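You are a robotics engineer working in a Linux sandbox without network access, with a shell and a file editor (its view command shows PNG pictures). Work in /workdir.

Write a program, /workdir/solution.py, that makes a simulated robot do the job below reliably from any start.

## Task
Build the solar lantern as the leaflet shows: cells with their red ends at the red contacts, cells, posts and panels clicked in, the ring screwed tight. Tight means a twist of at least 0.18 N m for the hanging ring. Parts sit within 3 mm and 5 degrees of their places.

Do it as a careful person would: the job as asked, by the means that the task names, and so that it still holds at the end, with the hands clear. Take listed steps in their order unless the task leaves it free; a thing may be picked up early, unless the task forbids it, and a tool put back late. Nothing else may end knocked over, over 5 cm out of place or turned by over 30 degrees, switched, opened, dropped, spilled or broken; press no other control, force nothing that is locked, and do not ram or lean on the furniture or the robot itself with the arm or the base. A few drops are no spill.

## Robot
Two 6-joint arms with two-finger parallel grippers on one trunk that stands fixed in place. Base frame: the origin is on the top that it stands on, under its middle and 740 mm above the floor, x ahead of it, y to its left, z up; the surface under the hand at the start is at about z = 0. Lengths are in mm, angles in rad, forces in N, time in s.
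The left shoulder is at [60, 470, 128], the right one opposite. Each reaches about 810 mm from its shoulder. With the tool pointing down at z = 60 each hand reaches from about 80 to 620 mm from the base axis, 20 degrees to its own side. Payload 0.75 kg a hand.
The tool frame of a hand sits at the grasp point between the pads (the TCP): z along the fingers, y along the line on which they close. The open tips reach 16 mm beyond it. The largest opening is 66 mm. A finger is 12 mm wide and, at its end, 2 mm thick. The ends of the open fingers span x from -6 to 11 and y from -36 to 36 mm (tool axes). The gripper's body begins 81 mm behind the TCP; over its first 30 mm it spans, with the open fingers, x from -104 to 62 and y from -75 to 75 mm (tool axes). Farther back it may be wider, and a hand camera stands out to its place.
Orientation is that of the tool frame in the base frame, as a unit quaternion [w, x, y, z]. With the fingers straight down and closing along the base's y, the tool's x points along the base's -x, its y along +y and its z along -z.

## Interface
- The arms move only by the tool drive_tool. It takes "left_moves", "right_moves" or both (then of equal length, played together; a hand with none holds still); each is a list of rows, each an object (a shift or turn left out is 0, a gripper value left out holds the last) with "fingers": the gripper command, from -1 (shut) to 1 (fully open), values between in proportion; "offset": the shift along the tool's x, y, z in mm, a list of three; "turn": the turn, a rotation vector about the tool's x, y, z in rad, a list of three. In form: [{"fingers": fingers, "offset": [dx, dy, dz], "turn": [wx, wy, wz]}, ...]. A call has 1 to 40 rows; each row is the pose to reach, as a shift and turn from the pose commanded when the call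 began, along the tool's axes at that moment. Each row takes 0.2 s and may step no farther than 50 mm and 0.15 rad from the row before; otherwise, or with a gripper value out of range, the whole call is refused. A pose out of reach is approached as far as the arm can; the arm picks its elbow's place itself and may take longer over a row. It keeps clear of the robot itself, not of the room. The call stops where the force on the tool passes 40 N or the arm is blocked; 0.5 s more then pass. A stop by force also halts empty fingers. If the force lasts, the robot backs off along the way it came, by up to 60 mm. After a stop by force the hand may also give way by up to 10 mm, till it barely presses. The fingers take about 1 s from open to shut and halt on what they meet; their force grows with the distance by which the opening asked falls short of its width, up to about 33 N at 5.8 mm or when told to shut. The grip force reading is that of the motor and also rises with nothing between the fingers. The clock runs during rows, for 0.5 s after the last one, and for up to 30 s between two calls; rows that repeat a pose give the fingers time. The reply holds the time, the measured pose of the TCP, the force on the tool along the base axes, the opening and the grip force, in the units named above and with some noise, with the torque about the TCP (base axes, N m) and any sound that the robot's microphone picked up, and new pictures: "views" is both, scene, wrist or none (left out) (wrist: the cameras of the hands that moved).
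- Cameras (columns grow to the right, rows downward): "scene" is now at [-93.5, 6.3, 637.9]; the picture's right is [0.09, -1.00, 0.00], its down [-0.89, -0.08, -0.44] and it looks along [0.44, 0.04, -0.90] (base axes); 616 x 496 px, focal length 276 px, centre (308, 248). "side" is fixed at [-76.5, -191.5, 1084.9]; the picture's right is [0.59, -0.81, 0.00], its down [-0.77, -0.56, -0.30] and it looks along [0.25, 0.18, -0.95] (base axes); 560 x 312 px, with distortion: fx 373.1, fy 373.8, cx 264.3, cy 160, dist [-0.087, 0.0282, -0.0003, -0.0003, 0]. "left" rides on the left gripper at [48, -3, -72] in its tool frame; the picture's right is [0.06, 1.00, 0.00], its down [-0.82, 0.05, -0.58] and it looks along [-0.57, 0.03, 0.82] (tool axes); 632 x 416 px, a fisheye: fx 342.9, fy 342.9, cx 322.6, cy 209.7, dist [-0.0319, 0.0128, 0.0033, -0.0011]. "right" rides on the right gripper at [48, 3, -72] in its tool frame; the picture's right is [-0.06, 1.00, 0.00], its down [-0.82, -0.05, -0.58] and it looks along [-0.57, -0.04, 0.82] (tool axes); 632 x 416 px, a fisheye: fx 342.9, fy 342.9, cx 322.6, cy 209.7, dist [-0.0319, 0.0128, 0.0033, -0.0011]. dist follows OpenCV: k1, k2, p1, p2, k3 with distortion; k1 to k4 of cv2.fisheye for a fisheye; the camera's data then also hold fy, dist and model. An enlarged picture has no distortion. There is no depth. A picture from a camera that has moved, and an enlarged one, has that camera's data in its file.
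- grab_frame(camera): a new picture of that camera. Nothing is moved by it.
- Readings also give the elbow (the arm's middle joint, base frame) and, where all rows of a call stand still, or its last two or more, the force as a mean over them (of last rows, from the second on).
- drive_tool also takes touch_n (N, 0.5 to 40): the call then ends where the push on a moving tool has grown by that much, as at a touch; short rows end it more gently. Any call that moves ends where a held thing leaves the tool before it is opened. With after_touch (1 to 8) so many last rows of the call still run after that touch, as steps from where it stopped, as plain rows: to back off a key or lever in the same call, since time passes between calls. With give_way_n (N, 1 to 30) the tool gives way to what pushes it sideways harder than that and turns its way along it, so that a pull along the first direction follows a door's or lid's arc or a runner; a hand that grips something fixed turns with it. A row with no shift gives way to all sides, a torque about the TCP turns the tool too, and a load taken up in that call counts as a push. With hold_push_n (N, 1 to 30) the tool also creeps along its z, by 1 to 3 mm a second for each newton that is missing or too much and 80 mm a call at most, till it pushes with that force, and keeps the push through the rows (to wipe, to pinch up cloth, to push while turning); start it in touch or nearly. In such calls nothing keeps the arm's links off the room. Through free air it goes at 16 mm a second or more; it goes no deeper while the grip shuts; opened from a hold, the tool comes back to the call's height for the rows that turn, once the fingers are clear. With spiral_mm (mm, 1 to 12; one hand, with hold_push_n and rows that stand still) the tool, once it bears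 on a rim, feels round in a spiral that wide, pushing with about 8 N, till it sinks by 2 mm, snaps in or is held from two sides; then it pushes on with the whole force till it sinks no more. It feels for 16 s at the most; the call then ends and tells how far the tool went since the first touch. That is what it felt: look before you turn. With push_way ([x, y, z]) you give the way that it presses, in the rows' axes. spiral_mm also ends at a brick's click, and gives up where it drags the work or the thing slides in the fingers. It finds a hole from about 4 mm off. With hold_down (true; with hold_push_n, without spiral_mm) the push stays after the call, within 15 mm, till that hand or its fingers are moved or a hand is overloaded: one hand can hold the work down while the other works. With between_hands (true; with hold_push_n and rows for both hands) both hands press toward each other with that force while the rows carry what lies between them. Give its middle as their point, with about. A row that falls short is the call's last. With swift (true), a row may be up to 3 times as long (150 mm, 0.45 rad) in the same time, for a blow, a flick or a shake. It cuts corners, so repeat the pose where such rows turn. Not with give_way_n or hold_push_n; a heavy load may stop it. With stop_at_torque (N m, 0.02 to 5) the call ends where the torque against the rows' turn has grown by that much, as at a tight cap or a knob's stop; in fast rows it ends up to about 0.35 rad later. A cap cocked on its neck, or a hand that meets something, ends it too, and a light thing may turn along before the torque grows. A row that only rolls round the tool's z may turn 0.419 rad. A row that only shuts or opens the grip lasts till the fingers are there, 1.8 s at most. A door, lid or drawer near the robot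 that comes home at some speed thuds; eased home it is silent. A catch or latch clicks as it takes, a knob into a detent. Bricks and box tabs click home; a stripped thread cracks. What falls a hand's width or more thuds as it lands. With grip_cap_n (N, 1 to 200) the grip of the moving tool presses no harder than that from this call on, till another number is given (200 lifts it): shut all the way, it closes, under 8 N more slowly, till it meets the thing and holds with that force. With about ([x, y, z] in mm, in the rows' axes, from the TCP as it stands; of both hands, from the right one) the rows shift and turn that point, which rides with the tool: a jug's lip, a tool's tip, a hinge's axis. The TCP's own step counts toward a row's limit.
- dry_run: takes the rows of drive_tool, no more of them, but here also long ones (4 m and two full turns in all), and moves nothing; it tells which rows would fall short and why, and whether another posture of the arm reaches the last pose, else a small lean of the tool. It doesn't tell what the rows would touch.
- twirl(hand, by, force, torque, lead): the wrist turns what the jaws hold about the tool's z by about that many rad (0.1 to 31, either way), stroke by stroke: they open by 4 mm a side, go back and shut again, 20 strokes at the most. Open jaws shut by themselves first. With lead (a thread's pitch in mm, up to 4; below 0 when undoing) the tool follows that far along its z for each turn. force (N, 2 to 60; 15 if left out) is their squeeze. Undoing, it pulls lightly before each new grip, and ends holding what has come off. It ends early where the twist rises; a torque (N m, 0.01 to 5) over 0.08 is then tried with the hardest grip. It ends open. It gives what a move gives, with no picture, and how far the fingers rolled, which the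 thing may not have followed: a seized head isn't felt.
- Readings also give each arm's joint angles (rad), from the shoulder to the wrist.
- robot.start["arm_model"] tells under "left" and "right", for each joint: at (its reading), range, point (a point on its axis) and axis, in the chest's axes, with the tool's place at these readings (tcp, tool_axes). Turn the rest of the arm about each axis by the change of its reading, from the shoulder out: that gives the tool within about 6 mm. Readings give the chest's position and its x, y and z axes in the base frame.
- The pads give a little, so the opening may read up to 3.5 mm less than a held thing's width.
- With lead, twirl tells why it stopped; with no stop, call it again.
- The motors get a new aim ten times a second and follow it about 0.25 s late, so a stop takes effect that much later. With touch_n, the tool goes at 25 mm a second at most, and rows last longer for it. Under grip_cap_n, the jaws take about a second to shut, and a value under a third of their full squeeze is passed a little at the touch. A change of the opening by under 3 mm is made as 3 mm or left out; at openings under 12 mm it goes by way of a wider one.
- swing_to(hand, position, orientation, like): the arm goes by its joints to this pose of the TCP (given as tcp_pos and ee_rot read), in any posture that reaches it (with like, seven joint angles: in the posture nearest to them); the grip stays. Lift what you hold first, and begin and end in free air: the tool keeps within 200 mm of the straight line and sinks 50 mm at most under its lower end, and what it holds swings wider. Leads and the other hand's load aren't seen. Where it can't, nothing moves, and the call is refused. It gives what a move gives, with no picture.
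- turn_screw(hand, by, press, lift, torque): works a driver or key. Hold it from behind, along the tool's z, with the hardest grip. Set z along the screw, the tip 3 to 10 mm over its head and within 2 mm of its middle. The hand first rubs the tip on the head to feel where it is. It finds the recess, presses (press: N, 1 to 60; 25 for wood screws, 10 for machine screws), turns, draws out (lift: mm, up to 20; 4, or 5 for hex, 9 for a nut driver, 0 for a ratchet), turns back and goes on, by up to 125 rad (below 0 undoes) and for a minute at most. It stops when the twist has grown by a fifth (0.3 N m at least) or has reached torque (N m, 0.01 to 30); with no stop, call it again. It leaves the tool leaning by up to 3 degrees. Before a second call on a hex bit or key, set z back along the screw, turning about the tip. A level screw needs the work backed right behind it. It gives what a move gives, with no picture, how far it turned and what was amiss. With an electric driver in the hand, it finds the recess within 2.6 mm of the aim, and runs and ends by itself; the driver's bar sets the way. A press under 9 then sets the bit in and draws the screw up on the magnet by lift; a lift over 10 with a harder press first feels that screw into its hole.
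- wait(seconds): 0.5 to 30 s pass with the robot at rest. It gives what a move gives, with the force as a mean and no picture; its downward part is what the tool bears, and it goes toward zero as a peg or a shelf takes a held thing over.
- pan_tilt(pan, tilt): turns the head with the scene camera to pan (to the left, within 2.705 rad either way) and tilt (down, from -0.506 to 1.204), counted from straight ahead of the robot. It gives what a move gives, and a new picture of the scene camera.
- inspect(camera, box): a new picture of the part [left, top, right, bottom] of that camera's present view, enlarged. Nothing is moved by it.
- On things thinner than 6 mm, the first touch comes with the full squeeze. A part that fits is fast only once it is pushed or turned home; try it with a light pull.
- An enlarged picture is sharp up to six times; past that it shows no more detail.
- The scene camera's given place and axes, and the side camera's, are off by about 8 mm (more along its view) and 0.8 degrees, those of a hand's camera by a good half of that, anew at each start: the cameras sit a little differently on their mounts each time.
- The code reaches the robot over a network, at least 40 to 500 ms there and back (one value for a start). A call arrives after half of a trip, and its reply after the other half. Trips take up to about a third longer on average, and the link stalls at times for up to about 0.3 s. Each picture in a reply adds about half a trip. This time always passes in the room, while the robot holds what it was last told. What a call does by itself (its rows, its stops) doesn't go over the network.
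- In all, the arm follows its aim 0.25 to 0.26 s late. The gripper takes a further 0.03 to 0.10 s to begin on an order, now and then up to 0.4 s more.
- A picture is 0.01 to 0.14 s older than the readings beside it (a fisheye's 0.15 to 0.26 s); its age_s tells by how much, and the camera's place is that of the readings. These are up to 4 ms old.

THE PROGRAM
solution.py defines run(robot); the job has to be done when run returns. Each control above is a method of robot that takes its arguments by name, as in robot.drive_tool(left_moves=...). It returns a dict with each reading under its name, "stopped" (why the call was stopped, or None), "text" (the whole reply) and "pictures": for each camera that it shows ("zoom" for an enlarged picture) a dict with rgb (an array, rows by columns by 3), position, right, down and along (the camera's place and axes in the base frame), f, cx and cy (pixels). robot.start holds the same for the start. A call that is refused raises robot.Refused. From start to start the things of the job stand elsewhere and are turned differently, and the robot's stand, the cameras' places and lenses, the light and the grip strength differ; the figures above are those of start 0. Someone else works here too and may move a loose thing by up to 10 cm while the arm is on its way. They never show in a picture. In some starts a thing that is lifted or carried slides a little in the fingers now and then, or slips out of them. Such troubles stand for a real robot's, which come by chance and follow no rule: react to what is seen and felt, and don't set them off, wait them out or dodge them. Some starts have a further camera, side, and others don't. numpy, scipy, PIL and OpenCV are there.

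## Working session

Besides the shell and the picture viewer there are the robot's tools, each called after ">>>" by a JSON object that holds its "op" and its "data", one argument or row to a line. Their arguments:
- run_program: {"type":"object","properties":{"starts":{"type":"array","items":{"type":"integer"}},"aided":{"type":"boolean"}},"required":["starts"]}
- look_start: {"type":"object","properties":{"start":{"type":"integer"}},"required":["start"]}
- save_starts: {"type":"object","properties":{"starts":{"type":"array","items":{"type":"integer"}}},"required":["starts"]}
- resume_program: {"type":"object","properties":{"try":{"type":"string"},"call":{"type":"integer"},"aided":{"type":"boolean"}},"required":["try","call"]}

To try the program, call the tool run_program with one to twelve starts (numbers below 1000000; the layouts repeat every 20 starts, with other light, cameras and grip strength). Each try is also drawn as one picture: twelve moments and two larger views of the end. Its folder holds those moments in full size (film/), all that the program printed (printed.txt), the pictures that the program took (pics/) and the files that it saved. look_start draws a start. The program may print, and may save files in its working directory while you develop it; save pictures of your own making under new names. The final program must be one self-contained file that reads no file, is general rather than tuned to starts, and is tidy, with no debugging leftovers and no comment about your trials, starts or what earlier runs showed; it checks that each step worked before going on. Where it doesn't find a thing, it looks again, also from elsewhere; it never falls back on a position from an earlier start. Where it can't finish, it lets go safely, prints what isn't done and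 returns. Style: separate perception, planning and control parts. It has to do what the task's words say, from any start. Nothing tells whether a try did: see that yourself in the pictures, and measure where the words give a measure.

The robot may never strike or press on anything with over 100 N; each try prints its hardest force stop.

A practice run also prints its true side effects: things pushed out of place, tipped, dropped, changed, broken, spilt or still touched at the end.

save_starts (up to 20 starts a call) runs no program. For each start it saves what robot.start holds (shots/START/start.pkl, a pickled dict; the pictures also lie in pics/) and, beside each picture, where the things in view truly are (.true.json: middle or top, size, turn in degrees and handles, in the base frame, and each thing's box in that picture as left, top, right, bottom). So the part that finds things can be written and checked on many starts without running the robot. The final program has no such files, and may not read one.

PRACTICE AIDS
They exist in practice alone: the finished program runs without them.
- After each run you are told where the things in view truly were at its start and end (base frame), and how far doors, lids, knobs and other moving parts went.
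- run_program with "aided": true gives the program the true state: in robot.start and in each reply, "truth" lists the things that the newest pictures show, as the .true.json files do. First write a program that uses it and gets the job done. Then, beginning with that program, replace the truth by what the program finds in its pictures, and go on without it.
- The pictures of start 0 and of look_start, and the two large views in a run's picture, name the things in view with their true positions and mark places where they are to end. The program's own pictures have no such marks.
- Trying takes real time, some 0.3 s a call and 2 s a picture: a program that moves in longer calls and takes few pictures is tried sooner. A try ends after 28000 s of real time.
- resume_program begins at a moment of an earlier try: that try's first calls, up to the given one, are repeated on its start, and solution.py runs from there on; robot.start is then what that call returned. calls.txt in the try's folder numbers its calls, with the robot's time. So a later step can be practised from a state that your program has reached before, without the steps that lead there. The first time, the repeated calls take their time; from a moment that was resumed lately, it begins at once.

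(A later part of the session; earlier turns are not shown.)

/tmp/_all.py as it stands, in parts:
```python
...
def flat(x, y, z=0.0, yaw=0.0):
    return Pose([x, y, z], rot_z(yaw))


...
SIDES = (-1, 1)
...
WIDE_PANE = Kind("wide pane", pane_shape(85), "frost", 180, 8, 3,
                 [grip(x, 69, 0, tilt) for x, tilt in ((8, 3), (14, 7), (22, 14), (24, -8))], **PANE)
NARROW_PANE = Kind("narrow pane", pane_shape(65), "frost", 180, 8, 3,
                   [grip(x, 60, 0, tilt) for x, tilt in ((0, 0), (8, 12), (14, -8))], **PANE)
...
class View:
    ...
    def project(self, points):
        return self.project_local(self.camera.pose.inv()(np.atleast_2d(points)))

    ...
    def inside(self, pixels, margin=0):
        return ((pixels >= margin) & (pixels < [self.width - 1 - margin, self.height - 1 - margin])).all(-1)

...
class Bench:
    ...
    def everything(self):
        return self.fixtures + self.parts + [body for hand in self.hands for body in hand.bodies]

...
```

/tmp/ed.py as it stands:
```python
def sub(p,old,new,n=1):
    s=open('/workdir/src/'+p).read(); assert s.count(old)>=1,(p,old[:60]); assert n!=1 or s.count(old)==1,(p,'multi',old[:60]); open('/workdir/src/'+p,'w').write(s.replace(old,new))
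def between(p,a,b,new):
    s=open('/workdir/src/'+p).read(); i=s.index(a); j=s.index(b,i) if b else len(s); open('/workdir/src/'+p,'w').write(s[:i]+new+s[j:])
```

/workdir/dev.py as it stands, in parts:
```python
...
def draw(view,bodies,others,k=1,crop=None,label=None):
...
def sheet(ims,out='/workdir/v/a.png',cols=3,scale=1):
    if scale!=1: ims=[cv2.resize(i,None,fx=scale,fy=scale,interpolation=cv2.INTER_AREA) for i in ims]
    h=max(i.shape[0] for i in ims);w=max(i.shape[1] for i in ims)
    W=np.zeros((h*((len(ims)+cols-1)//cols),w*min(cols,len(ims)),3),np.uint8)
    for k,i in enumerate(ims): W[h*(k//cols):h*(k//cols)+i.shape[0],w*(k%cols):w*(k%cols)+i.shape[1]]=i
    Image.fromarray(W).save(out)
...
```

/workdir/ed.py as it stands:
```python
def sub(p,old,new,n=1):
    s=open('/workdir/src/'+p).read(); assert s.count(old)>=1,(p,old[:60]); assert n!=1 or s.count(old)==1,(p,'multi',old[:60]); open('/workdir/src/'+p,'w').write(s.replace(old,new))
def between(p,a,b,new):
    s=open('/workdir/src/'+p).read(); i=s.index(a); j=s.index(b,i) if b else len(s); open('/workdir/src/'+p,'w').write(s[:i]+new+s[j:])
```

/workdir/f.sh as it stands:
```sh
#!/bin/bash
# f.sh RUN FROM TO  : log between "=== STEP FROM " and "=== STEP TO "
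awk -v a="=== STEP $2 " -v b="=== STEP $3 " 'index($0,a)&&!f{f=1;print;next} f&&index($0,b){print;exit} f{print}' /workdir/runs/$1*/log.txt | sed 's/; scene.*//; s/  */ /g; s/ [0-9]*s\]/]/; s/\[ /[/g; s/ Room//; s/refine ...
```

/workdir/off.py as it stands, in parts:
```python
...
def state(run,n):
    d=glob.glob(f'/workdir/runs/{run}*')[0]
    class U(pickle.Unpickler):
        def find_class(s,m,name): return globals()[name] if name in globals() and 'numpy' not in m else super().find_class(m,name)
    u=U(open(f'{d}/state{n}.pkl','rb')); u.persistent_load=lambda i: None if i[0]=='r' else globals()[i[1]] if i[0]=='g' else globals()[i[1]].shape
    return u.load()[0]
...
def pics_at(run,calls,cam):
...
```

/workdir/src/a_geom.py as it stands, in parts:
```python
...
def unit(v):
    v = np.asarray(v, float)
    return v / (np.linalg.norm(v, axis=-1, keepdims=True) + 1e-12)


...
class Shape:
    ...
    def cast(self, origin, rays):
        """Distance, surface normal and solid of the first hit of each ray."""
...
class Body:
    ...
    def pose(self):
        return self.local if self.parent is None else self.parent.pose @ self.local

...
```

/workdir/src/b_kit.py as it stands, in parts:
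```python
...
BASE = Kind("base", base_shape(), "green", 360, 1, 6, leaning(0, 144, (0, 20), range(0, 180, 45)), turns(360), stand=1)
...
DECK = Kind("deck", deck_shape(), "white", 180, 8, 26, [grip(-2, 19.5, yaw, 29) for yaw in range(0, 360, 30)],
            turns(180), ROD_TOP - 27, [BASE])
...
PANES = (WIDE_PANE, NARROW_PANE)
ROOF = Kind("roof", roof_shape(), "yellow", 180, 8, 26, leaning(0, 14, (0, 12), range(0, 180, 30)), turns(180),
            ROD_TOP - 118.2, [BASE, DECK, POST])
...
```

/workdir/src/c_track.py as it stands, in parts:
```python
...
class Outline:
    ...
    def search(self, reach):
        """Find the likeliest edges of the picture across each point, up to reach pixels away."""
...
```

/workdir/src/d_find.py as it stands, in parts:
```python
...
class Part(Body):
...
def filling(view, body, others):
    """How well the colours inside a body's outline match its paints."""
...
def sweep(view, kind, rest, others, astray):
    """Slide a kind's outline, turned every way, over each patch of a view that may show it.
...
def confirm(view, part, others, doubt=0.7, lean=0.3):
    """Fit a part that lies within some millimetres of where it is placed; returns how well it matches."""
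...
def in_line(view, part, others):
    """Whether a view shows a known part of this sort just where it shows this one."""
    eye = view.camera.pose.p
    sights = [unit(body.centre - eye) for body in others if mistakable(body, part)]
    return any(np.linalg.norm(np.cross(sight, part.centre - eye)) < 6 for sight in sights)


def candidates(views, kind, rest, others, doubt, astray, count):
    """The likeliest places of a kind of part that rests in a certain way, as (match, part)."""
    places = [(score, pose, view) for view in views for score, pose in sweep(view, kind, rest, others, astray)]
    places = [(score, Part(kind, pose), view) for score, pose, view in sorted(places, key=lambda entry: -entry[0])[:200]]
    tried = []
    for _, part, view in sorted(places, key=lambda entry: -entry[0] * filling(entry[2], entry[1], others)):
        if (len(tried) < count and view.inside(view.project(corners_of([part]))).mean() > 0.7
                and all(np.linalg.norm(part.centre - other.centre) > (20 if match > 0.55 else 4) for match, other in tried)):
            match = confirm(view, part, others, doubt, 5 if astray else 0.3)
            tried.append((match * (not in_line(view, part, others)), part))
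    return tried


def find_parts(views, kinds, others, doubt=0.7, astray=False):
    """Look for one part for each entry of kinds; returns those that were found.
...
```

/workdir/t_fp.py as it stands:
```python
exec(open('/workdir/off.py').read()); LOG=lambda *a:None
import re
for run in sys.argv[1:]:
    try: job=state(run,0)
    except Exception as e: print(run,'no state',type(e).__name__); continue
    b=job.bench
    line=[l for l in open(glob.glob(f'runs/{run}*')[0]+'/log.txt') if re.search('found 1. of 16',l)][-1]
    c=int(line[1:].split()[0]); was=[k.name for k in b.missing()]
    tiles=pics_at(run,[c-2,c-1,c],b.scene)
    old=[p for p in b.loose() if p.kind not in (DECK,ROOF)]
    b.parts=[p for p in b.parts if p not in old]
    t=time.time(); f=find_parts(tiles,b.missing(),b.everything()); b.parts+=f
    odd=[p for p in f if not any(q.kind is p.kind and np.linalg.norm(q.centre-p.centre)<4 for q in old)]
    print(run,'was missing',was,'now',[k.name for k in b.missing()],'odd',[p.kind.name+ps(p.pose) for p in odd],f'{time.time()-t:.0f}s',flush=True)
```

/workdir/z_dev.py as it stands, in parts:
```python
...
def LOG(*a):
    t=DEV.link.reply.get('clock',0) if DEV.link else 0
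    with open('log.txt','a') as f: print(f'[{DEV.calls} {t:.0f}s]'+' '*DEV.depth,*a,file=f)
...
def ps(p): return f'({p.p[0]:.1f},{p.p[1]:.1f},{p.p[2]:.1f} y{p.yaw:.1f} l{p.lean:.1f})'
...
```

View /workdir/v/a.png

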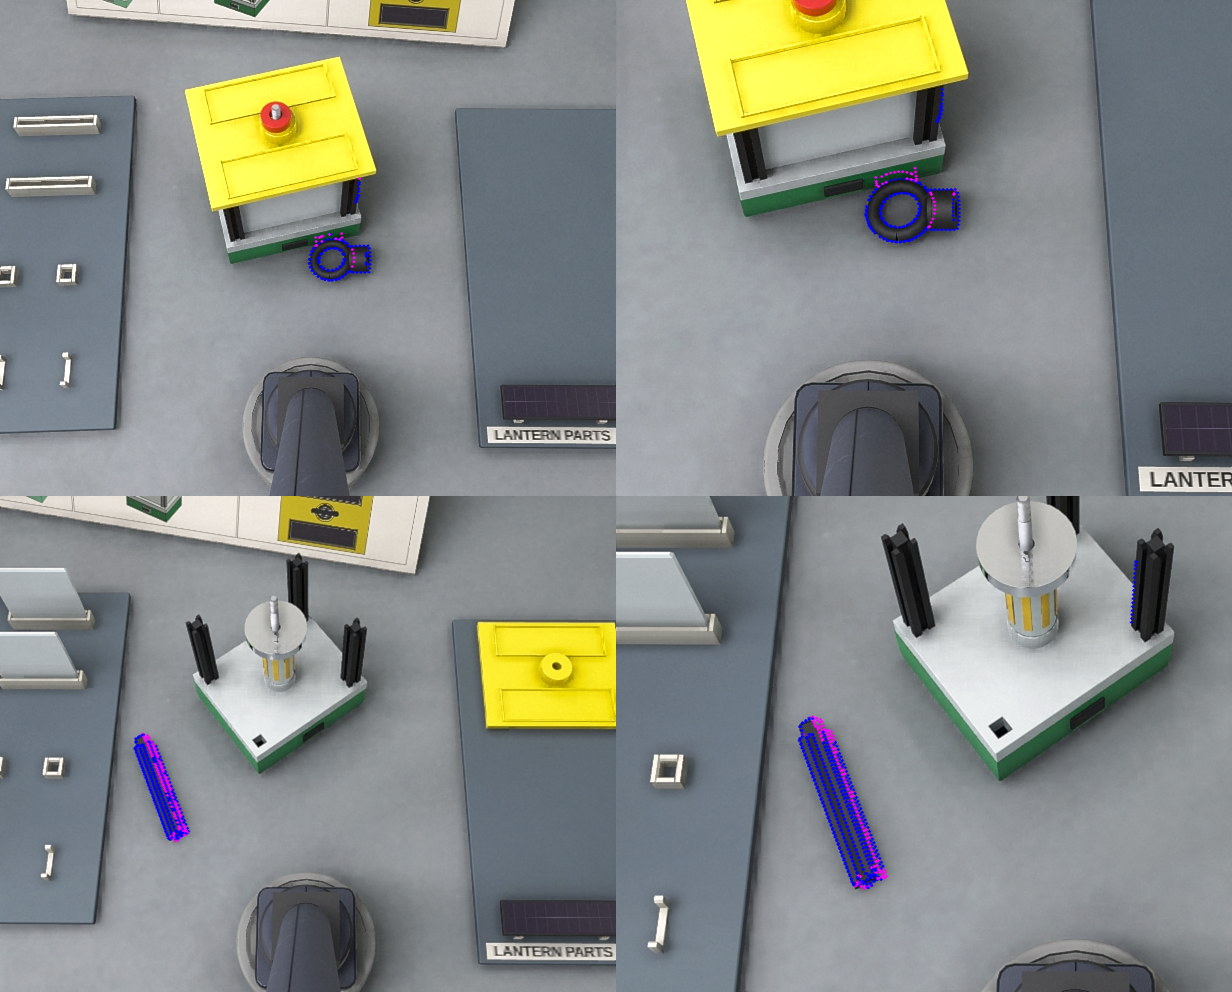

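```bash
cd /workdir && cat > /tmp/p.py <<'E'
from ed import *
between('d_find.py','def candidates(','def find_parts(','''def exposure(view, part, others):
    """From 0 to 1, whether a view shows enough of a part to know it by."""
    points, eye = part.pose(part.shape.skin), view.camera.pose.p
    unhidden = cast(others, eye, unit(points - eye))[0] > np.linalg.norm(points - eye, axis=1)
    return float(np.interp((view.inside(view.project(points)) & unhidden).mean(), [0.25, 0.65], [0, 1]))


def candidates(views, kind, rest, others, doubt, astray, count):
    """The likeliest places of a kind of part that rests in a certain way, as (match, part)."""
    places = [(score, Part(kind, pose), view) for view in views for score, pose in sweep(view, kind, rest, others, astray)]
    places = [(score * filling(view, part, others) * exposure(view, part, others), part, view)
              for score, part, view in sorted(places, key=lambda entry: -entry[0])[:200]]
    tried = []
    for promise, part, view in sorted(places, key=lambda entry: -entry[0]):
        new = all(np.linalg.norm(part.centre - other.centre) > (20 if match > 0.55 else 4) for match, other in tried)
        if new and promise > 0 and len(tried) < count:
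            match = confirm(view, part, others, *((3, 5) if astray else (doubt, 0.3)))
            tried.append((match * exposure(view, part, others) * (not in_line(view, part, others)), part))
    return tried


''')
E
python3 /tmp/p.py; grep -n "def unit" -A4 src/a_geom.py; grep -n "^def cast" -A22 src/*.py | cut -c1-170; grep -n "skin" src/a_geom.py; python3 t_fb.py 055_start121:15r1 055_start130:8r1
```

```text
41:def unit(v):
42-    v = np.asarray(v, float)
43-    return v / (np.linalg.norm(v, axis=-1, keepdims=True) + 1e-12)
44-
45-
src/c_track.py:85:def cast(bodies, eye, rays):
src/c_track.py-86-    """What each ray meets first: its distance, expected tone, the tone's spread and the body."""
src/c_track.py-87-    on_table = -rays[:, 2:] * (600 + eye[2]) > eye[2]
src/c_track.py-88-    paint = np.where(on_table, PAINTS["table"], PAINTS["room"]).astype(float)
src/c_track.py-89-    depth, upward, met = np.full(len(rays), np.inf), np.ones(len(rays)), np.full(len(rays), -1)
src/c_track.py-90-    for index, body in enumerate(bodies):
src/c_track.py-91-        pose = body.pose
src/c_track.py-92-        reach, normal, solid = body.shape.cast(pose.inv()(eye), rays @ pose.R)
src/c_track.py-93-        first = reach < depth
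src/c_track.py-94-        if first.any():
src/c_track.py-95-            depth[first], met[first] = reach[first], index
src/c_track.py-96-            upward[first] = normal[first] @ pose.R[2]
src/c_track.py-97-            paint[first] = np.array([PAINTS[s.paint] for s in body.shape.solids])[solid[first]]
src/c_track.py-98-    shade = 0.66 + 0.34 * np.maximum(upward, -0.3)
src/c_track.py-99-    return depth, tone(paint[:, :3] * shade[:, None]), paint[:, 3], met
src/c_track.py-100-
src/c_track.py-101-
src/c_track.py-102-class Outline:
src/c_track.py-103-    """Points on the edges of one body that a view should show, with the contrast expected there."""
src/c_track.py-104-
src/c_track.py-105-    def __init__(self, view, body, others, spacing=5.0):
src/c_track.py-106-        self.view, self.body = view, body
src/c_track.py-107-        shape, pose, eye = body.shape, body.pose, view.camera.pose.p
127:    def skin(self):
172:        dots = np.vstack([s.skin() for s in solids])
173:        self.skin = dots[np.unique(np.round(dots / 2.5), axis=0, return_index=True)[1]]
055_start121:15r1 0.74 [149. -22.   6.] 102
055_start121:15r1 0.55 [151. -15.  17.] 82
055_start121:15r1 0.54 [150. -12.  17.] 83
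055_start121:15r1 0.44 [142. -36.  33.] 12
055_start121:15r1 0.41 [149. -12.  14.] 99
055_start121:15r1 0.38 [149. -15.  19.] 92
055_start130:8r1 0.46 [119. 121.  21.] 87
055_start130:8r1 0.45 [118. 121.  22.] 87
055_start130:8r1 0.45 [119. 122.  10.] 101
055_start130:8r1 0.44 [118. 120.  23.] 86
055_start130:8r1 0.44 [118. 121.  22.] 86
055_start130:8r1 0.40 [121. 122.  16.] 90
```

```bash
cd /workdir && cat > /tmp/p.py <<'E'
from ed import *
sub('d_find.py',"confirm(view, part, others, *((3, 5) if astray else (doubt, 0.3)))","confirm(view, part, others, doubt, 5 if astray else 0.3)")
E
python3 /tmp/p.py; (python3 t_fp.py 056_start138 056_start137 055_start131 054_start109 055_start121 049_start97 054_start110 > /tmp/a.txt &  python3 t_fp.py 056_start133 056_start134 056_start135 056_start136 055_start122 045_start85 043_start66 > /tmp/b.txt; wait); cat /tmp/a.txt /tmp/b.txt
```

```text
056_start138 was missing ['wide pane', 'narrow pane'] now [] odd ['wide pane(262.7,339.5,8.0 y-92.3 l1.8)', 'narrow pane(257.5,228.0,8.1 y-92.3 l2.1)'] 29s
056_start137 was missing ['wide pane'] now [] odd ['wide pane(263.0,343.0,7.8 y-86.4 l0.7)'] 30s
055_start131 was missing ['narrow pane'] now [] odd ['narrow pane(291.6,229.5,8.0 y-86.2 l0.7)'] 31s
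054_start109 was missing ['wide pane'] now [] odd ['wide pane(212.2,240.8,8.0 y-86.2 l1.2)', 'wide pane(263.9,347.0,8.0 y-85.7 l2.0)', 'narrow pane(205.0,331.6,8.0 y-86.2 l1.7)'] 27s
055_start121 was missing ['solar panel'] now [] odd ['solar panel(27.7,-191.7,16.5 y-89.9 l0.2)'] 28s
049_start97 was missing ['wide pane'] now [] odd ['wide pane(262.0,342.1,7.9 y-86.3 l0.8)'] 29s
054_start110 was missing [] now [] odd [] 30s
056_start133 was missing [] now [] odd [] 30s
056_start134 was missing [] now [] odd ['wide pane(267.1,238.9,8.0 y-90.4 l0.9)', 'narrow pane(203.3,328.3,8.0 y-89.6 l1.2)'] 29s
056_start135 was missing [] now [] odd [] 31s
056_start136 was missing [] now [] odd ['solar panel(23.1,-192.4,16.2 y-89.8 l0.1)'] 30s
055_start122 was missing [] now [] odd [] 30s
045_start85 was missing ['solar panel'] now [] odd ['solar panel(22.1,-191.0,16.3 y-90.6 l0.2)'] 28s
043_start66 was missing ['solar panel'] now [] odd ['solar panel(24.5,-192.5,16.4 y-90.3 l0.2)'] 30s
```

```bash
cd /workdir && W=170 ./f.sh 056_start136 15r1 15r3 "confirm" | head -70
```

```text
[801] === STEP 15r1 call 801
[801] > recover
[801] > withdraw left
[803] < travel (340.0,423.1,240.0 y170.5 l180.0) miss [1.78 -0.7 -0.96][-0.01 -0.02 0.35] F[5.8 -2.2 2.6] w0.0
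[803] > withdraw right
[803] > find_lantern
[804] track deck [272] 0.71/505 | 0.72/506 | 0.71/505 => -0.2 0.5 0.1 |0.0 0.1 -0.1
[804] > survey ring (0.0,0.0,154.0 y0.0 l0.0)
[809] found 1 of 1 [273, 274, 275, 276] ring(58.1,-9.6,16.4 y-81.8 l102.6)
[810] LANDED [] seen ['(58.1,-9.6,16.4 y-81.8 l102.6)']
[810] === STEP 15 call 810 real 1047 setbacks 1
[810] > install ring (0.0,0.0,154.0 y0.0 l0.0)
[810] > fetch ring (0.0,0.0,154.0 y0.0 l0.0)
[810] > examine ring
[812] > locate right ring 10
[815] track ring [277, 278] 0.83/221 0.87/99 | 0.87/229 0.90/98 | 0.88/231 0.90/100 | 0.82/218 0.87/98 WIDE => 0.6 4.6 1.6 |1.1 -0.3 0.4
[815] < locate 4.96 
[817] > drag ring
[817] > touch
[819] < travel (86.9,-11.1,37.7 y-3.2 l156.0) miss [2.85 0.52 0.14][0.08 0.3 -0.52] F[-0.1 1.1 3.5] w0.0
[820] < slide (86.9,-11.1,22.7 y-3.2 l156.0) miss [-0.23 0.08 1.45][0.15 -0.19 0.28] F[0.9 1. 4.2] w0.0
[821] CALL drive_tool None ["right hand out of reach, approached as far as the arm can: row 1 (row 1: the arm would meet the robot's body; short by 6.0 mm and 0.017 rad)"
[821] ! slide the arm was at the end of its reach
[821] ! touch the arm was at the end of its reach
[821] ! drag the arm was at the end of its reach
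[821] ! fetch the arm was at the end of its reach
[821] ! install the arm was at the end of its reach
[821] === STEP 15r2 call 821
[821] > recover
[821] > withdraw left
[821] > withdraw right
[823] < slide (86.8,-23.9,50.6 y-3.0 l156.0) miss [-1.44 0.84 3.26][0.79 0.05 -0.03] F[0.4 7.7 -3.1] w6.1
[826] < travel (340.0,-422.9,240.0 y-170.5 l180.0) miss [0.63 -1.1 -0.23][-0.1 -0.03 0.05] F[0.3 0.4 -3. ] w6.1
[826] > find_lantern
[827] track deck [279] 0.72/508 | 0.71/507 | 0.71/507 => -0.1 0.0 0.1 |0.0 0.0 0.0
[827] > survey ring (0.0,0.0,154.0 y0.0 l0.0)
[832] found 1 of 1 [280, 281, 282, 283] ring(58.0,-9.7,17.2 y-81.5 l103.4)
[832] === STEP 15 call 832 real 1088 setbacks 2
[832] > install ring (0.0,0.0,154.0 y0.0 l0.0)
[832] > fetch ring (0.0,0.0,154.0 y0.0 l0.0)
[832] > examine ring
[834] > locate right ring 10
[837] track ring [284, 285] 0.83/223 0.86/97 | 0.87/229 0.90/95 | 0.88/233 0.90/101 | 0.82/221 0.85/94 WIDE => 0.5 5.3 2.0 |2.0 -0.1 0.7
[837] < locate 5.67 
[839] > drag ring
[839] > touch
[841] < travel (87.1,-11.1,37.7 y-3.3 l156.0) miss [1.56 0.08 0.35][0.24 -0.01 -0.21] F[-1.2 1.2 3.3] w0.0
[842] CALL drive_tool None ["right hand out of reach, approached as far as the arm can: row 2 (row 2: the arm would meet the robot's body; short by 8.0 mm and 0.0 rad)"]
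[842] ! slide the arm was at the end of its reach
[842] ! touch the arm was at the end of its reach
[842] ! drag the arm was at the end of its reach
[842] ! fetch the arm was at the end of its reach
[842] ! install the arm was at the end of its reach
[842] === STEP 15r3 call 842
```

```bash
cd /workdir && cat > t_fp3.py <<'E'
exec(open('/workdir/off.py').read()); LOG=lambda *a:None
import re
for run in sys.argv[1:]:
    job=state(run,0); b=job.bench
    line=[l for l in open(glob.glob(f'runs/{run}*')[0]+'/log.txt') if re.search('found 1. of 16',l)][-1]
    c=int(line[1:].split()[0])
    tiles=pics_at(run,[c-2,c-1,c],b.scene)
    b.parts=[p for p in b.parts if p.kind in (DECK,ROOF,BASE)]; O=b.everything()
    for kind in PANES:
        for m,p in candidates(tiles,kind,flat(0,0,8),O,0.7,False,8):
            print(run,kind.name,f'{m:.2f}',ps(p.pose),[f'{exposure(v,p,O):.2f}' for v in tiles])
E
python3 t_fp3.py 054_start109 056_start134; sed -n 80,104p src/b_kit.py; grep -n "def support" -A22 src/c_track.py;  grep -n "def merit" -A14 src/c_track.py
```

```text
054_start109 wide pane 0.93 (273.5,246.0,8.0 y-85.9 l0.3) ['0.00', '1.00', '1.00']
054_start109 wide pane 0.88 (202.8,342.2,8.1 y-85.5 l2.7) ['0.00', '0.00', '1.00']
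054_start109 wide pane 0.95 (212.2,240.8,8.0 y-86.2 l1.2) ['0.00', '1.00', '1.00']
054_start109 wide pane 0.94 (263.9,347.0,8.0 y-85.7 l2.0) ['0.00', '0.00', '1.00']
054_start109 wide pane 0.45 (-32.6,345.1,8.0 y-39.8 l0.0) ['0.00', '0.00', '0.94']
054_start109 wide pane 0.66 (-13.0,-169.5,8.0 y-89.7 l1.0) ['1.00', '1.00', '0.00']
054_start109 wide pane 0.66 (-15.9,-183.0,8.0 y-89.7 l1.1) ['1.00', '1.00', '0.00']
054_start109 wide pane 0.41 (10.5,127.5,8.0 y0.5 l0.1) ['0.00', '1.00', '1.00']
054_start109 narrow pane 0.94 (210.9,231.0,8.2 y-85.4 l2.5) ['0.00', '1.00', '1.00']
054_start109 narrow pane 0.95 (271.9,235.9,8.1 y-85.2 l1.9) ['0.00', '1.00', '1.00']
054_start109 narrow pane 0.77 (205.0,331.6,8.0 y-86.2 l1.7) ['0.00', '0.00', '1.00']
054_start109 narrow pane 0.54 (-30.1,343.1,8.0 y-39.9 l0.0) ['0.00', '0.00', '1.00']
054_start109 narrow pane 0.80 (266.4,337.6,8.0 y-85.8 l0.8) ['0.00', '0.00', '1.00']
054_start109 narrow pane 0.70 (-14.1,-193.4,8.0 y-89.9 l0.2) ['1.00', '1.00', '0.00']
054_start109 narrow pane 0.52 (-25.9,340.9,8.0 y-39.6 l0.7) ['0.00', '0.00', '1.00']
054_start109 narrow pane 0.58 (31.6,127.4,8.0 y3.2 l0.0) ['0.00', '1.00', '1.00']
056_start134 wide pane 0.88 (201.6,337.7,8.0 y-89.7 l2.4) ['0.00', '0.00', '1.00']
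056_start134 wide pane 0.95 (262.9,338.9,7.8 y-89.9 l1.5) ['0.00', '0.00', '1.00']
056_start134 wide pane 0.96 (267.1,238.9,8.0 y-90.4 l0.9) ['0.00', '1.00', '1.00']
056_start134 wide pane 0.82 (204.8,238.4,8.0 y-89.4 l0.5) ['0.00', '0.86', '1.00']
056_start134 wide pane 0.65 (263.2,218.4,8.0 y-89.5 l1.7) ['0.00', '1.00', '1.00']
056_start134 wide pane 0.42 (1.2,137.8,8.0 y0.2 l0.3) ['0.00', '1.00', '1.00']
056_start134 wide pane 0.61 (38.0,137.6,8.0 y0.5 l0.6) ['0.00', '1.00', '1.00']
056_start134 wide pane 0.60 (69.2,137.8,8.0 y0.4 l0.5) ['0.00', '1.00', '1.00']
056_start134 narrow pane 0.93 (202.2,227.9,8.0 y-89.4 l2.4) ['0.00', '1.00', '1.00']
056_start134 narrow pane 0.79 (203.3,328.3,8.0 y-89.6 l1.2) ['0.00', '0.00', '1.00']
056_start134 narrow pane 0.95 (265.0,228.7,7.9 y-89.6 l0.5) ['0.00', '1.00', '1.00']
056_start134 narrow pane 0.78 (264.6,330.2,8.0 y-89.2 l0.2) ['0.00', '0.00', '1.00']
056_start134 narrow pane 0.59 (35.6,135.4,8.0 y-0.1 l0.3) ['0.00', '1.00', '1.00']
056_start134 narrow pane 0.55 (61.7,135.6,8.0 y0.7 l0.3) ['0.00', '1.00', '1.00']
056_start134 narrow pane 0.49 (1.7,137.9,8.0 y0.1 l0.3) ['0.00', '1.00', '1.00']
056_start134 narrow pane 0.52 (-25.7,351.7,8.0 y-37.6 l1.8) ['0.00', '0.00', '1.00']
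            solids += [block(*rib, (8, 90), "black"),
                       taper((*rib, 90), ((s * 3.55, s * 6), (t * 3.55, t * 6), 93), "black")]
    return Shape(solids)


def pane_shape(width):
    full, blunt = (both(width / 2), both(1.5)), (both(width / 2 - 0.75), both(0.75))
    return Shape([block(*full, (3, 80), "frost"), taper((*full, 80), (*blunt, 83), "frost", smooth=True, rims=(False, "soft")),
                  taper((*blunt, 0), (*full, 3), "frost", smooth=True, rims=("soft", False))], rack=24)


def roof_shape():
    return Shape([block(both(60), both(50), (5.5, 10.6), "yellow"), drum(13, (10.6, 23), "yellow"), spot(3.7, 23, "ochre")])


def seal_shape():
    return Shape([drum(11, (0, 8), "red"), spot(3.7, 8, "hole")])


def ring_shape():
    section = circle(4, 0, 12) + [14.9, 0, 0]
    turns = [section @ rot_y(a).T + HOOP for a in np.linspace(0, 360, 19)]
    hoop = [Solid(a, b, "black", smooth=True, rims=(False, False)) for a, b in zip(turns, turns[1:])]
    return Shape(hoop + [drum(11, (0, 14), "black")])

209:    def support(self):
210-        return float(np.average(self.borne_out(), weights=self.trust())) if len(self) else 0.0
211-
212-
213-def spread(xy=0.0, z=0.0, lean=0.0, yaw=0.0):
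214-    """Standard deviations (mm, degrees) of a frame along and about its own axes."""
215-    return np.r_[np.ones(2) * xy, z, np.radians(np.r_[np.ones(2) * lean, yaw])] + 1e-5
216-
217-
218-class Fit:
219-    """Moves free frames so that the shapes' edges fall on the pictures' edges."""
220-
221-    def __init__(self, free, others):
222-        self.nodes = list(free)
223-        self.others = others
224-        self.priors = [node.local for node in self.nodes]
225-        self.stiffness = 1 / np.concatenate([free[node] for node in self.nodes]) ** 2
226-        self.outlines = []
227-        self.covariance = np.diag(1 / self.stiffness)
228-
229-    def state(self):
230-        return [node.local for node in self.nodes]
231-
--
275:    def support(self, bodies=None, view=None):
276-        """Share and number of the traced points that the pictures bear out; of some bodies or one view, if those are named."""
277-        chosen = [o for o in self.outlines if (bodies is None or o.body in bodies) and (view is None or o.view.camera is view.camera)]
278-        found = sum(o.support() * len(o) for o in chosen)
279-        return found / max(1, sum(map(len, chosen))), found
280-
281-    def merit(self, view):
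282-        """A view's support, marked down if it rests on few points. Edges count alike, whichever way they run."""
283-        outlines = [o for o in self.outlines if o.view.camera is view.camera]
284-        traced = sum((o.normals.T * o.trust()) @ o.normals for o in outlines) + 2 * np.eye(2)
285-        found = sum((o.normals.T * o.trust() * o.borne_out()) @ o.normals for o in outlines) + np.zeros((2, 2))
286-        count = self.support(view=view)[1]
287-        return np.trace(np.linalg.solve(traced, found)) / 2 * count / (count + 40)
288-
289-    def strain(self):
290-        """The farthest drift of a free frame, in standard deviations."""
291-        return np.abs(self.drift() * np.sqrt(self.stiffness)).max()
292-
293-    def shifts(self, view, bodies, reach, count):
294-        """Slide the bodies' outline over the picture: its best shifts and their scores."""
295-        scale = max(1.0, reach / SLIDE)
296-        outlines = self.trace([(view, bodies)], 2.5 * scale + 2)
297-        if sum(map(len, outlines)) < 8:
281:    def merit(self, view):
282-        """A view's support, marked down if it rests on few points. Edges count alike, whichever way they run."""
283-        outlines = [o for o in self.outlines if o.view.camera is view.camera]
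284-        traced = sum((o.normals.T * o.trust()) @ o.normals for o in outlines) + 2 * np.eye(2)
285-        found = sum((o.normals.T * o.trust() * o.borne_out()) @ o.normals for o in outlines) + np.zeros((2, 2))
286-        count = self.support(view=view)[1]
287-        return np.trace(np.linalg.solve(traced, found)) / 2 * count / (count + 40)
288-
289-    def strain(self):
290-        """The farthest drift of a free frame, in standard deviations."""
291-        return np.abs(self.drift() * np.sqrt(self.stiffness)).max()
292-
293-    def shifts(self, view, bodies, reach, count):
294-        """Slide the bodies' outline over the picture: its best shifts and their scores."""
295-        scale = max(1.0, reach / SLIDE)
```

```bash
cd /workdir && sed -n 102,211p src/c_track.py; cat > t_fp4.py <<'E'
exec(open('/workdir/off.py').read()); LOG=lambda *a:None
import re
ims=[]
for run in sys.argv[1:]:
    job=state(run,0); b=job.bench
    line=[l for l in open(glob.glob(f'runs/{run}*')[0]+'/log.txt') if re.search('found 1. of 16',l)][-1]
    c=int(line[1:].split()[0])
    tiles=pics_at(run,[c-2,c-1,c],b.scene)
    b.parts=[p for p in b.parts if p.kind in (DECK,ROOF,BASE)]; O=b.everything()
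    P=[p for m,p in candidates(tiles,WIDE_PANE,flat(0,0,8),O,0.7,False,8) if m>0.8]
    ims+=[draw(tiles[1],P,O,2.5,(0,60,140,240)),draw(tiles[2],P,O,2.5,(160,60,540,240))]
sheet(ims,cols=2)
E
python3 t_fp4.py 054_start109 056_start134
```

```text
class Outline:
    """Points on the edges of one body that a view should show, with the contrast expected there."""

    def __init__(self, view, body, others, spacing=5.0):
        self.view, self.body = view, body
        shape, pose, eye = body.shape, body.pose, view.camera.pose.p
        facing = shape.normals @ pose.inv()(eye) > shape.offsets
        one, two = facing[shape.edges[:, 2]], facing[shape.edges[:, 3]]
        edges = shape.edges[np.where(shape.edges[:, 4], one != two, one | two)]
        corners = view.project(pose(shape.vertices))
        lengths = np.minimum(np.linalg.norm(corners[edges[:, 0]] - corners[edges[:, 1]], axis=1), 900)
        ends = np.cumsum(np.r_[0, lengths])
        marks = np.arange(spacing / 2, ends[-1], spacing)
        index = np.searchsorted(ends, marks, side="right") - 1
        self.ends, self.share = edges[index, :2], ((marks - ends[index]) / lengths[index])[:, None]
        start, finish = shape.vertices[self.ends[:, 0]], shape.vertices[self.ends[:, 1]]
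        self.points = start + (finish - start) * self.share
        self.pixels = view.project(pose(self.points))
        along = unit(view.project(pose(self.points + 0.1 * unit(finish - start))) - self.pixels)
        self.normals = along[:, ::-1] * [1, -1]
        world = pose(self.points)
        self.keep(view.inside(self.pixels, 4) & (view.camera.pose.inv()(world)[:, 2] > 10) & (world[:, 2] > shape.rack))

        bodies = [body] + [b for b in others if b is not body]
        sight = pose(self.points) - eye
        self.depth = np.linalg.norm(sight, axis=1)
        self.keep(cast(bodies, eye, unit(sight))[0] > self.depth - 0.7)
        sides = [cast(bodies, eye, view.rays(self.pixels + self.normals * step)) for step in (-1.2, 1.2)]
        self.tones = np.stack([side[1] for side in sides], 1)
        self.spread = np.stack([side[2] for side in sides], 1)
        self.contrast = self.tones[:, 1] - self.tones[:, 0]
        clear = np.linalg.norm(self.contrast, axis=1) > 0.09
        clear |= (self.spread.max(1) > 1.5) & (sides[0][3] != sides[1][3])
        for depth, _, _, met in sides:
            clear &= (met == 0) | (depth > self.depth - 4)
        self.keep(clear)

    def __len__(self):
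        return len(self.points)

    def keep(self, mask):
        for name, value in list(vars(self).items()):
            if isinstance(value, np.ndarray):
                setattr(self, name, value[mask])

    def search(self, reach):
        """Find the likeliest edges of the picture across each point, up to reach pixels away."""
        steps = np.arange(-reach - 3, reach + 4)
        line = self.pixels[:, None] + self.normals[:, None] * steps[:, None]
        along = (self.normals[:, ::-1] * [1, -1])[:, None]
        profile = sum(self.view.colours(line + along * shift) for shift in (-1.5, 0, 1.5)) / 3
        steep = np.linalg.norm((profile[:, 2:] - profile[:, :-2]) @ OPPONENT, axis=2)
        left, middle, right = steep[:, 1:-3], steep[:, 2:-2], steep[:, 3:-1]
        offsets = steps[3:-3] + 0.5 * (right - left) / np.maximum(2 * middle - left - right, 1e-3)
        tones = tone(profile)
        before, after = tones[:, 1:-5], tones[:, 5:-1]
        change = after - before
        size = np.linalg.norm(change, axis=2)
        wanted = np.linalg.norm(self.contrast, axis=1)[:, None]
        agree = (change * unit(self.contrast)[:, None]).sum(2) / (size + 1e-9)
        unsure = self.spread.max(1, keepdims=True) > np.where(wanted < 0.45, 1.5, 2.9)
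        agree = np.where(unsure, np.maximum(np.abs(agree), 0.7), agree)
        worth = np.clip((agree - 0.3) / 0.55, 0, 1) * np.clip(size / (0.05 + 0.25 * wanted), 0, 1) ** 2
        for side, seen in enumerate((before, after)):
            miss = (seen - self.tones[:, side, None]) / (self.spread[:, side, None, None] * [0.55, 0.65, 0.6])
            worth = worth / (1 + (miss ** 2).sum(2) ** 2 / 4)
        worth *= (middle > left) & (middle >= right) & (middle > 2.5) & self.view.inside(line[:, 3:-3], 2)
        best = np.argsort(-worth, axis=1)[:, :4]
        self.worth = np.take_along_axis(worth, best, 1)
        self.offsets = np.take_along_axis(offsets, best, 1)

    def match(self, sigma):
        """How far each point lies from its edge, and how much that counts."""
        moved = ((self.view.project(self.body.pose(self.points)) - self.pixels) * self.normals).sum(1)
        miss = self.offsets - moved[:, None]
        weight = self.worth * np.exp(-0.5 * (miss / sigma) ** 2)
        total = weight.sum(1)
        return (weight * miss).sum(1) / (total + 1e-12), total / (total + 0.15)

    def jacobian(self, nodes, normals=None):
        """Pixels across the edge for each twist of each free frame."""
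        normals = self.normals if normals is None else normals
        world = self.body.pose(self.points)
        here = self.view.project(world)
        slope = np.stack([((self.view.project(world + 0.05 * axis) - here) * normals).sum(1) / 0.05
                          for axis in np.eye(3)], 1)
        carriers, holders = self.body.chain(), self.view.camera.chain()
        J = np.zeros((len(world), 6 * len(nodes)))
        for i, node in enumerate(nodes):
            sign = (node in carriers) - (node in holders)
            if sign:
                pose = node.pose
                J[:, 6 * i:6 * i + 6] = sign * np.c_[slope @ pose.R, np.cross(world - pose.p, slope) @ pose.R]
        return J

    def noise(self):
        """Pixel error of one point, widened since neighbours err together."""
        return 2.5 * np.hypot(0.4, 0.1 * self.view.f / self.depth)

    def trust(self):
        """Bold edges count more than faint creases."""
        return np.clip(np.linalg.norm(self.contrast, axis=1) / 0.5, 0.3, 1.3)

    def borne_out(self):
        """Which of the points lie on a fitting edge."""
        return self.match(np.hypot(1.0, 0.3 * self.view.f / self.depth)[:, None])[1] > 0.5

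    def support(self):
        return float(np.average(self.borne_out(), weights=self.trust())) if len(self) else 0.0
```

View /workdir/v/a.png

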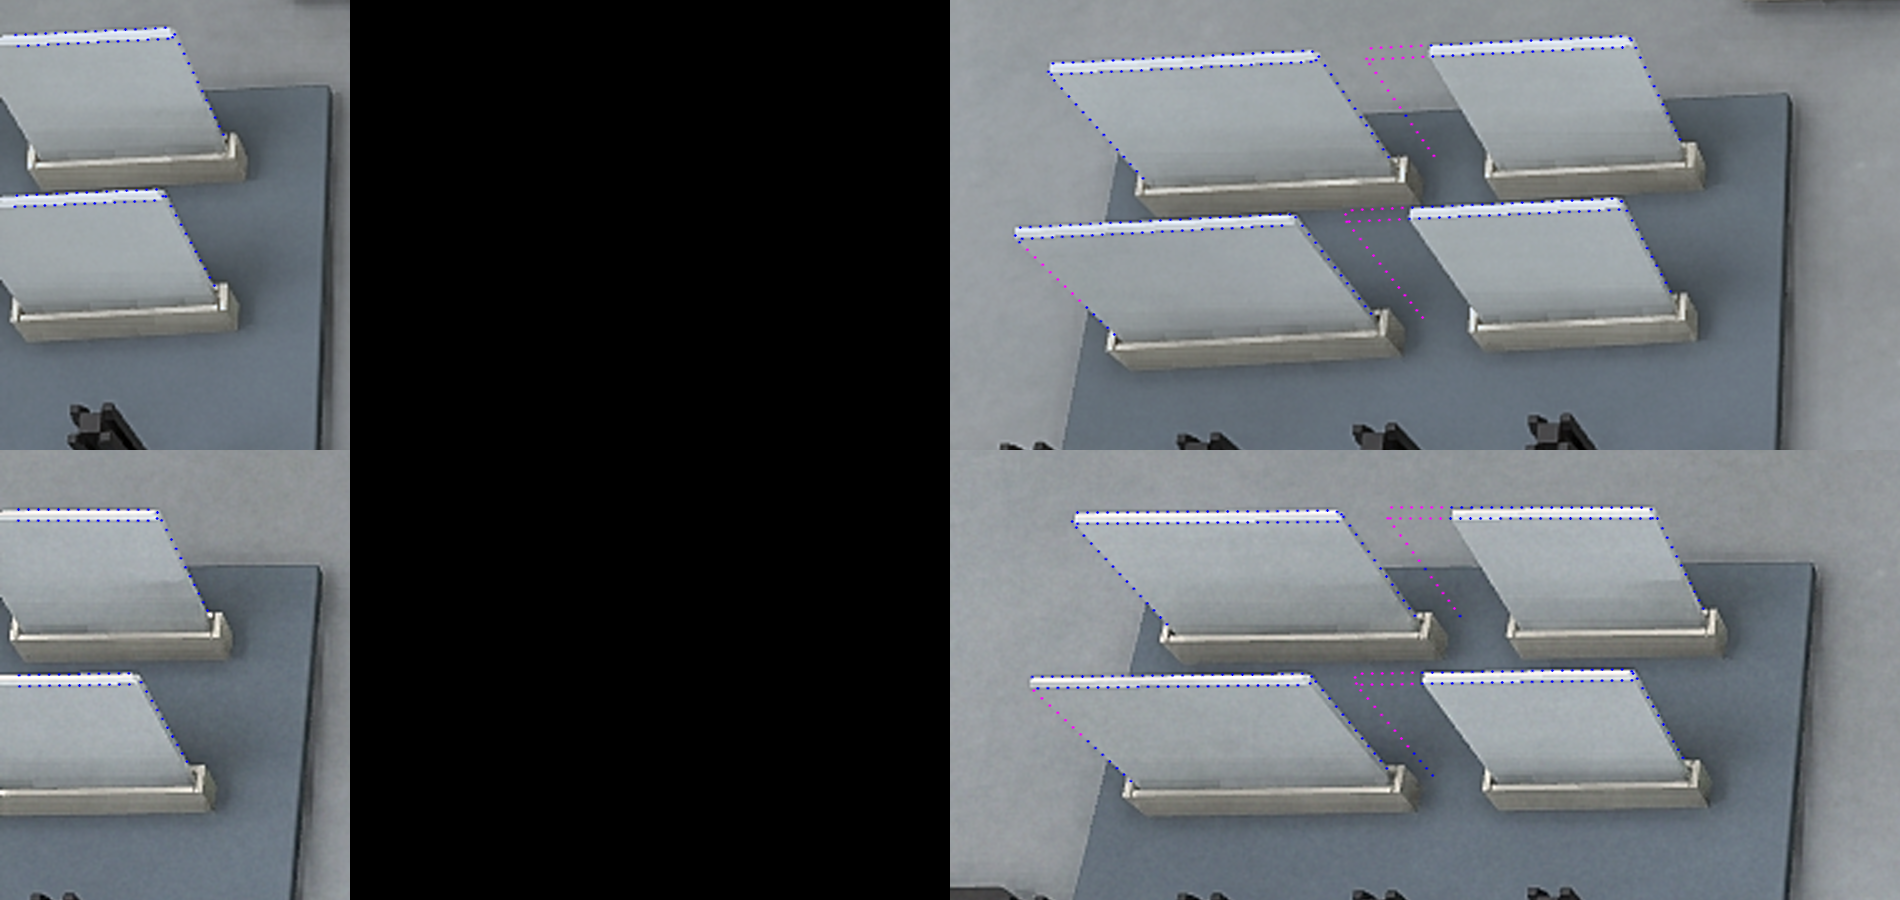

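```bash
cd /workdir && cat > /tmp/p.py <<'E'
from ed import *
between('d_find.py','def exposure(','def candidates(','''def exposure(view, part, others):
    """From 0 to 1, whether a view shows enough of a part to know it by. The panes differ in width alone and have to show whole."""
    points, eye = part.pose(part.shape.skin), view.camera.pose.p
    unhidden = cast(others, eye, unit(points - eye))[0] > np.linalg.norm(points - eye, axis=1)
    shown = view.inside(view.project(points)) & (unhidden | (points[:, 2] < part.shape.rack))
    return float(np.interp(shown.mean(), (0.8, 0.97) if part.kind in PANES else (0.25, 0.65), (0, 1)))


''')
E
python3 /tmp/p.py; grep -n "rack" src/a_geom.py; cat > t_fp5.py <<'E'
exec(open('/workdir/off.py').read()); LOG=lambda *a:None
import re
for run in sys.argv[1:]:
    try:
        job=state(run,0); b=job.bench
        line=[l for l in open(glob.glob(f'runs/{run}*')[0]+'/log.txt') if re.search('found 1. of 16',l)][-1]
        c=int(line[1:].split()[0]); tiles=pics_at(run,[c-2,c-1,c],b.scene)
    except Exception as e: continue
    b.parts=[p for p in b.parts if p.kind in (DECK,ROOF,BASE)]; O=b.everything(); out=[]
    for kind in PANES:
        T=candidates(tiles,kind,flat(0,0,8),O,0.7,False,8)
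        ok=lambda p:170<p.pose.p[0]<310 and (p.pose.p[1]>285)==(kind is WIDE_PANE) and 200<p.pose.p[1]<370
        good=sorted([round(m,2) for m,p in T if ok(p)],reverse=True)[:3]; bad=max([m for m,p in T if not ok(p)]+[0])
        out.append(f'{good} bad {bad:.2f}')
    print(run,*out,flush=True)
E
L=$(ls -d runs/05[3-6]_*/state0.pkl runs/049_*/state0.pkl runs/045_*/state0.pkl| cut -d/ -f2); A=$(echo "$L" | awk 'NR%2'); B=$(echo "$L" | awk '!(NR%2)'); (timeout 540 python3 t_fp5.py $A > /tmp/a.txt & timeout 540 python3 t_fp5.py $B > /tmp/b.txt; wait); sort /tmp/a.txt /tmp/b.txt | sed 's/np.float64//g; s/[()]//g; s/_start/ /; s/0\././g'
```

```text
159:    """The solids of one rigid thing, packed into arrays. Up to the level of rack, a rack hides it as it waits."""
161:    def __init__(self, solids, rack=-np.inf):
162:        self.solids, self.rack = solids, rack
045 85 [.96, .94] bad .68 [.94, .94] bad .78
045 87 [.97, .94] bad .63 [.96, .96] bad .80
045 88 [.95, .95, .49] bad .65 [.96, .96] bad .83
045 89 [.95, .88] bad .63 [.95, .95] bad .82
045 90 [.97, .93] bad .61 [.95, .94] bad .84
045 91 [.95, .93] bad .59 [.95, .9] bad .80
045 92 [.95, .94] bad .62 [.95, .94] bad .82
045 93 [.93, .91] bad .63 [.95, .79] bad .80
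045 94 [.96, .95] bad .65 [.96, .95] bad .80
045 95 [.94, .94] bad .62 [.95, .95] bad .80
049 100 [.96, .95] bad .62 [.98, .96] bad .81
049 101 [.96, .92] bad .56 [.94, .82] bad .82
049 102 [.91, .89] bad .63 [.96, .96] bad .80
049 103 [.95, .9] bad .63 [.95, .95] bad .80
049 104 [.96, .86] bad .64 [.96, .96] bad .82
049 105 [.94, .93] bad .71 [.96, .95] bad .81
049 106 [.95, .95] bad .62 [.96, .95] bad .81
049 107 [.96, .93] bad .61 [.95, .95] bad .80
049 108 [.96, .95] bad .63 [.96, .95] bad .81
049 97 [.94, .85] bad .63 [.95, .95] bad .81
049 98 [.95, .95] bad .66 [.96, .95] bad .80
049 99 [.94, .93, .45] bad .60 [.94, .94] bad .77
054 109 [.94, .88] bad .65 [.95, .94] bad .80
054 110 [.97, .95] bad .61 [.97, .96] bad .81
054 111 [.95, .87, .6] bad .58 [.95, .94] bad .82
054 112 [.95, .94] bad .61 [.94, .94] bad .82
054 113 [.94, .87] bad .60 [.94, .94] bad .79
054 114 [.96, .93] bad .63 [.96, .95] bad .81
054 115 [.95, .88] bad .63 [.96, .95] bad .80
054 116 [.97, .97] bad .61 [.97, .96] bad .84
054 117 [.94, .82] bad .62 [.96, .95] bad .79
054 118 [.94, .94] bad .61 [.94, .94] bad .83
054 119 [.96, .96] bad .66 [.96, .96] bad .80
054 120 [.96, .95] bad .61 [.95, .94] bad .80
055 121 [.95, .94] bad .62 [.96, .95] bad .83
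055 122 [.95, .95] bad .64 [.96, .96] bad .81
055 123 [.95, .94] bad .61 [.95, .94] bad .80
055 124 [.96, .93] bad .62 [.96, .95] bad .81
055 125 [.95, .95] bad .68 [.96, .95] bad .79
055 126 [.94, .94] bad .59 [.95, .95] bad .80
055 127 [.95, .95] bad .61 [.96, .96] bad .79
055 128 [.95, .92] bad .61 [.97, .95] bad .79
055 130 [.96, .96] bad .61 [.97, .96] bad .81
055 131 [.95, .94] bad .62 [.95, .89] bad .81
055 132 [.95, .94] bad .64 [.96, .94] bad .78
056 133 [.95, .92] bad .63 [.95, .95] bad .80
056 134 [.95, .88] bad .65 [.95, .93] bad .79
056 135 [.95, .94] bad .61 [.96, .95] bad .79
056 136 [.94, .93] bad .62 [.95, .94] bad .79
056 137 [.92, .86] bad .62 [.96, .94] bad .80
056 138 [.93, .83] bad .58 [.82, .82] bad .78
```

```bash
cd /workdir && cat > /tmp/p.py <<'E'
from ed import *
between('d_find.py','def candidates(','def find_parts(','''def recognise(view, part, others, doubt, lean):
    """Fit a part that is supposed to lie somewhere. Returns how well the view shows that it is this very part."""
    match = confirm(view, part, others, doubt, lean) * exposure(view, part, others) * (not in_line(view, part, others))
    if part.kind is NARROW_PANE and match > part.kind.match:
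        # Its outline also fits on either end of a wide pane.
        overhang = WIDE_PANE.shape.vertices[:, 0].max() - NARROW_PANE.shape.vertices[:, 0].max()
        rivals = [Part(WIDE_PANE, part.pose @ flat(side * overhang, 0, 0)) for side in SIDES]
        return match * all(recognise(view, rival, others, doubt, lean) < match - 0.02 for rival in rivals)
    return match


def candidates(views, kind, rest, others, doubt, astray, count):
    """The likeliest places of a kind of part that rests in a certain way, as (match, part)."""
    places = [(score, Part(kind, pose), view) for view in views for score, pose in sweep(view, kind, rest, others, astray)]
    places = [(score * filling(view, part, others) * exposure(view, part, others), part, view)
              for score, part, view in sorted(places, key=lambda entry: -entry[0])[:200]]
    tried = []
    for promise, part, view in sorted(places, key=lambda entry: -entry[0]):
        new = all(np.linalg.norm(part.centre - other.centre) > (20 if match > 0.55 else 4) for match, other in tried)
        if new and promise > 0 and len(tried) < count:
            tried.append((recognise(view, part, others, doubt, 5 if astray else 0.3), part))
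    return tried


''')
E
python3 /tmp/p.py; (timeout 540 python3 t_fp5.py 056_start138 045_start93 049_start101 054_start117 045_start90 > /tmp/a.txt & timeout 540 python3 t_fp5.py 054_start116 049_start104 055_start131 056_start137 049_start105 > /tmp/b.txt; wait); sort /tmp/a.txt /tmp/b.txt | sed 's/np.float64//g; s/[()]//g; s/_start/ /; s/0\././g'; (python3 t_fp.py 056_start138 056_start137 055_start131 054_start109 055_start121 045_start93 > /tmp/a.txt &  python3 t_fp.py 056_start134 049_start101 054_start117 056_start136 045_start85 043_start66 > /tmp/b.txt; wait); cat /tmp/a.txt /tmp/b.txt
```

```text
045 90 [.97, .93] bad .61 [.95, .94] bad .59
045 93 [.93, .91] bad .63 [.95, .79] bad .69
049 101 [.96, .92] bad .56 [.94, .82] bad .51
049 104 [.96, .86] bad .64 [.96, .96] bad .59
049 105 [.94, .93] bad .71 [.96, .95] bad .56
054 116 [.97, .97] bad .61 [.97, .96] bad .54
054 117 [.94, .82] bad .62 [.96, .95] bad .73
055 131 [.95, .94] bad .62 [.95, .89] bad .74
056 137 [.92, .86] bad .62 [.96, .94] bad .71
056 138 [.93, .83] bad .58 [.82, .82] bad .54
056_start138 was missing ['wide pane', 'narrow pane'] now [] odd ['wide pane(262.7,339.5,8.0 y-92.3 l1.8)', 'narrow pane(257.5,228.0,8.1 y-92.3 l2.1)'] 30s
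056_start137 was missing ['wide pane'] now [] odd ['wide pane(263.0,343.0,7.8 y-86.4 l0.7)'] 32s
055_start131 was missing ['narrow pane'] now [] odd ['narrow pane(291.6,229.5,8.0 y-86.2 l0.7)'] 30s
054_start109 was missing ['wide pane'] now [] odd ['wide pane(263.9,347.0,8.0 y-85.7 l2.0)'] 29s
055_start121 was missing ['solar panel'] now [] odd ['solar panel(27.7,-191.7,16.5 y-89.9 l0.2)'] 28s
045_start93 was missing [] now [] odd [] 30s
056_start134 was missing [] now [] odd [] 29s
049_start101 was missing [] now [] odd [] 29s
054_start117 was missing [] now [] odd [] 29s
056_start136 was missing [] now [] odd ['solar panel(23.1,-192.4,16.2 y-89.8 l0.1)'] 31s
045_start85 was missing ['solar panel'] now [] odd ['solar panel(22.1,-191.0,16.3 y-90.6 l0.2)'] 29s
043_start66 was missing ['solar panel'] now [] odd ['solar panel(24.5,-192.5,16.4 y-90.3 l0.2)'] 30s
```

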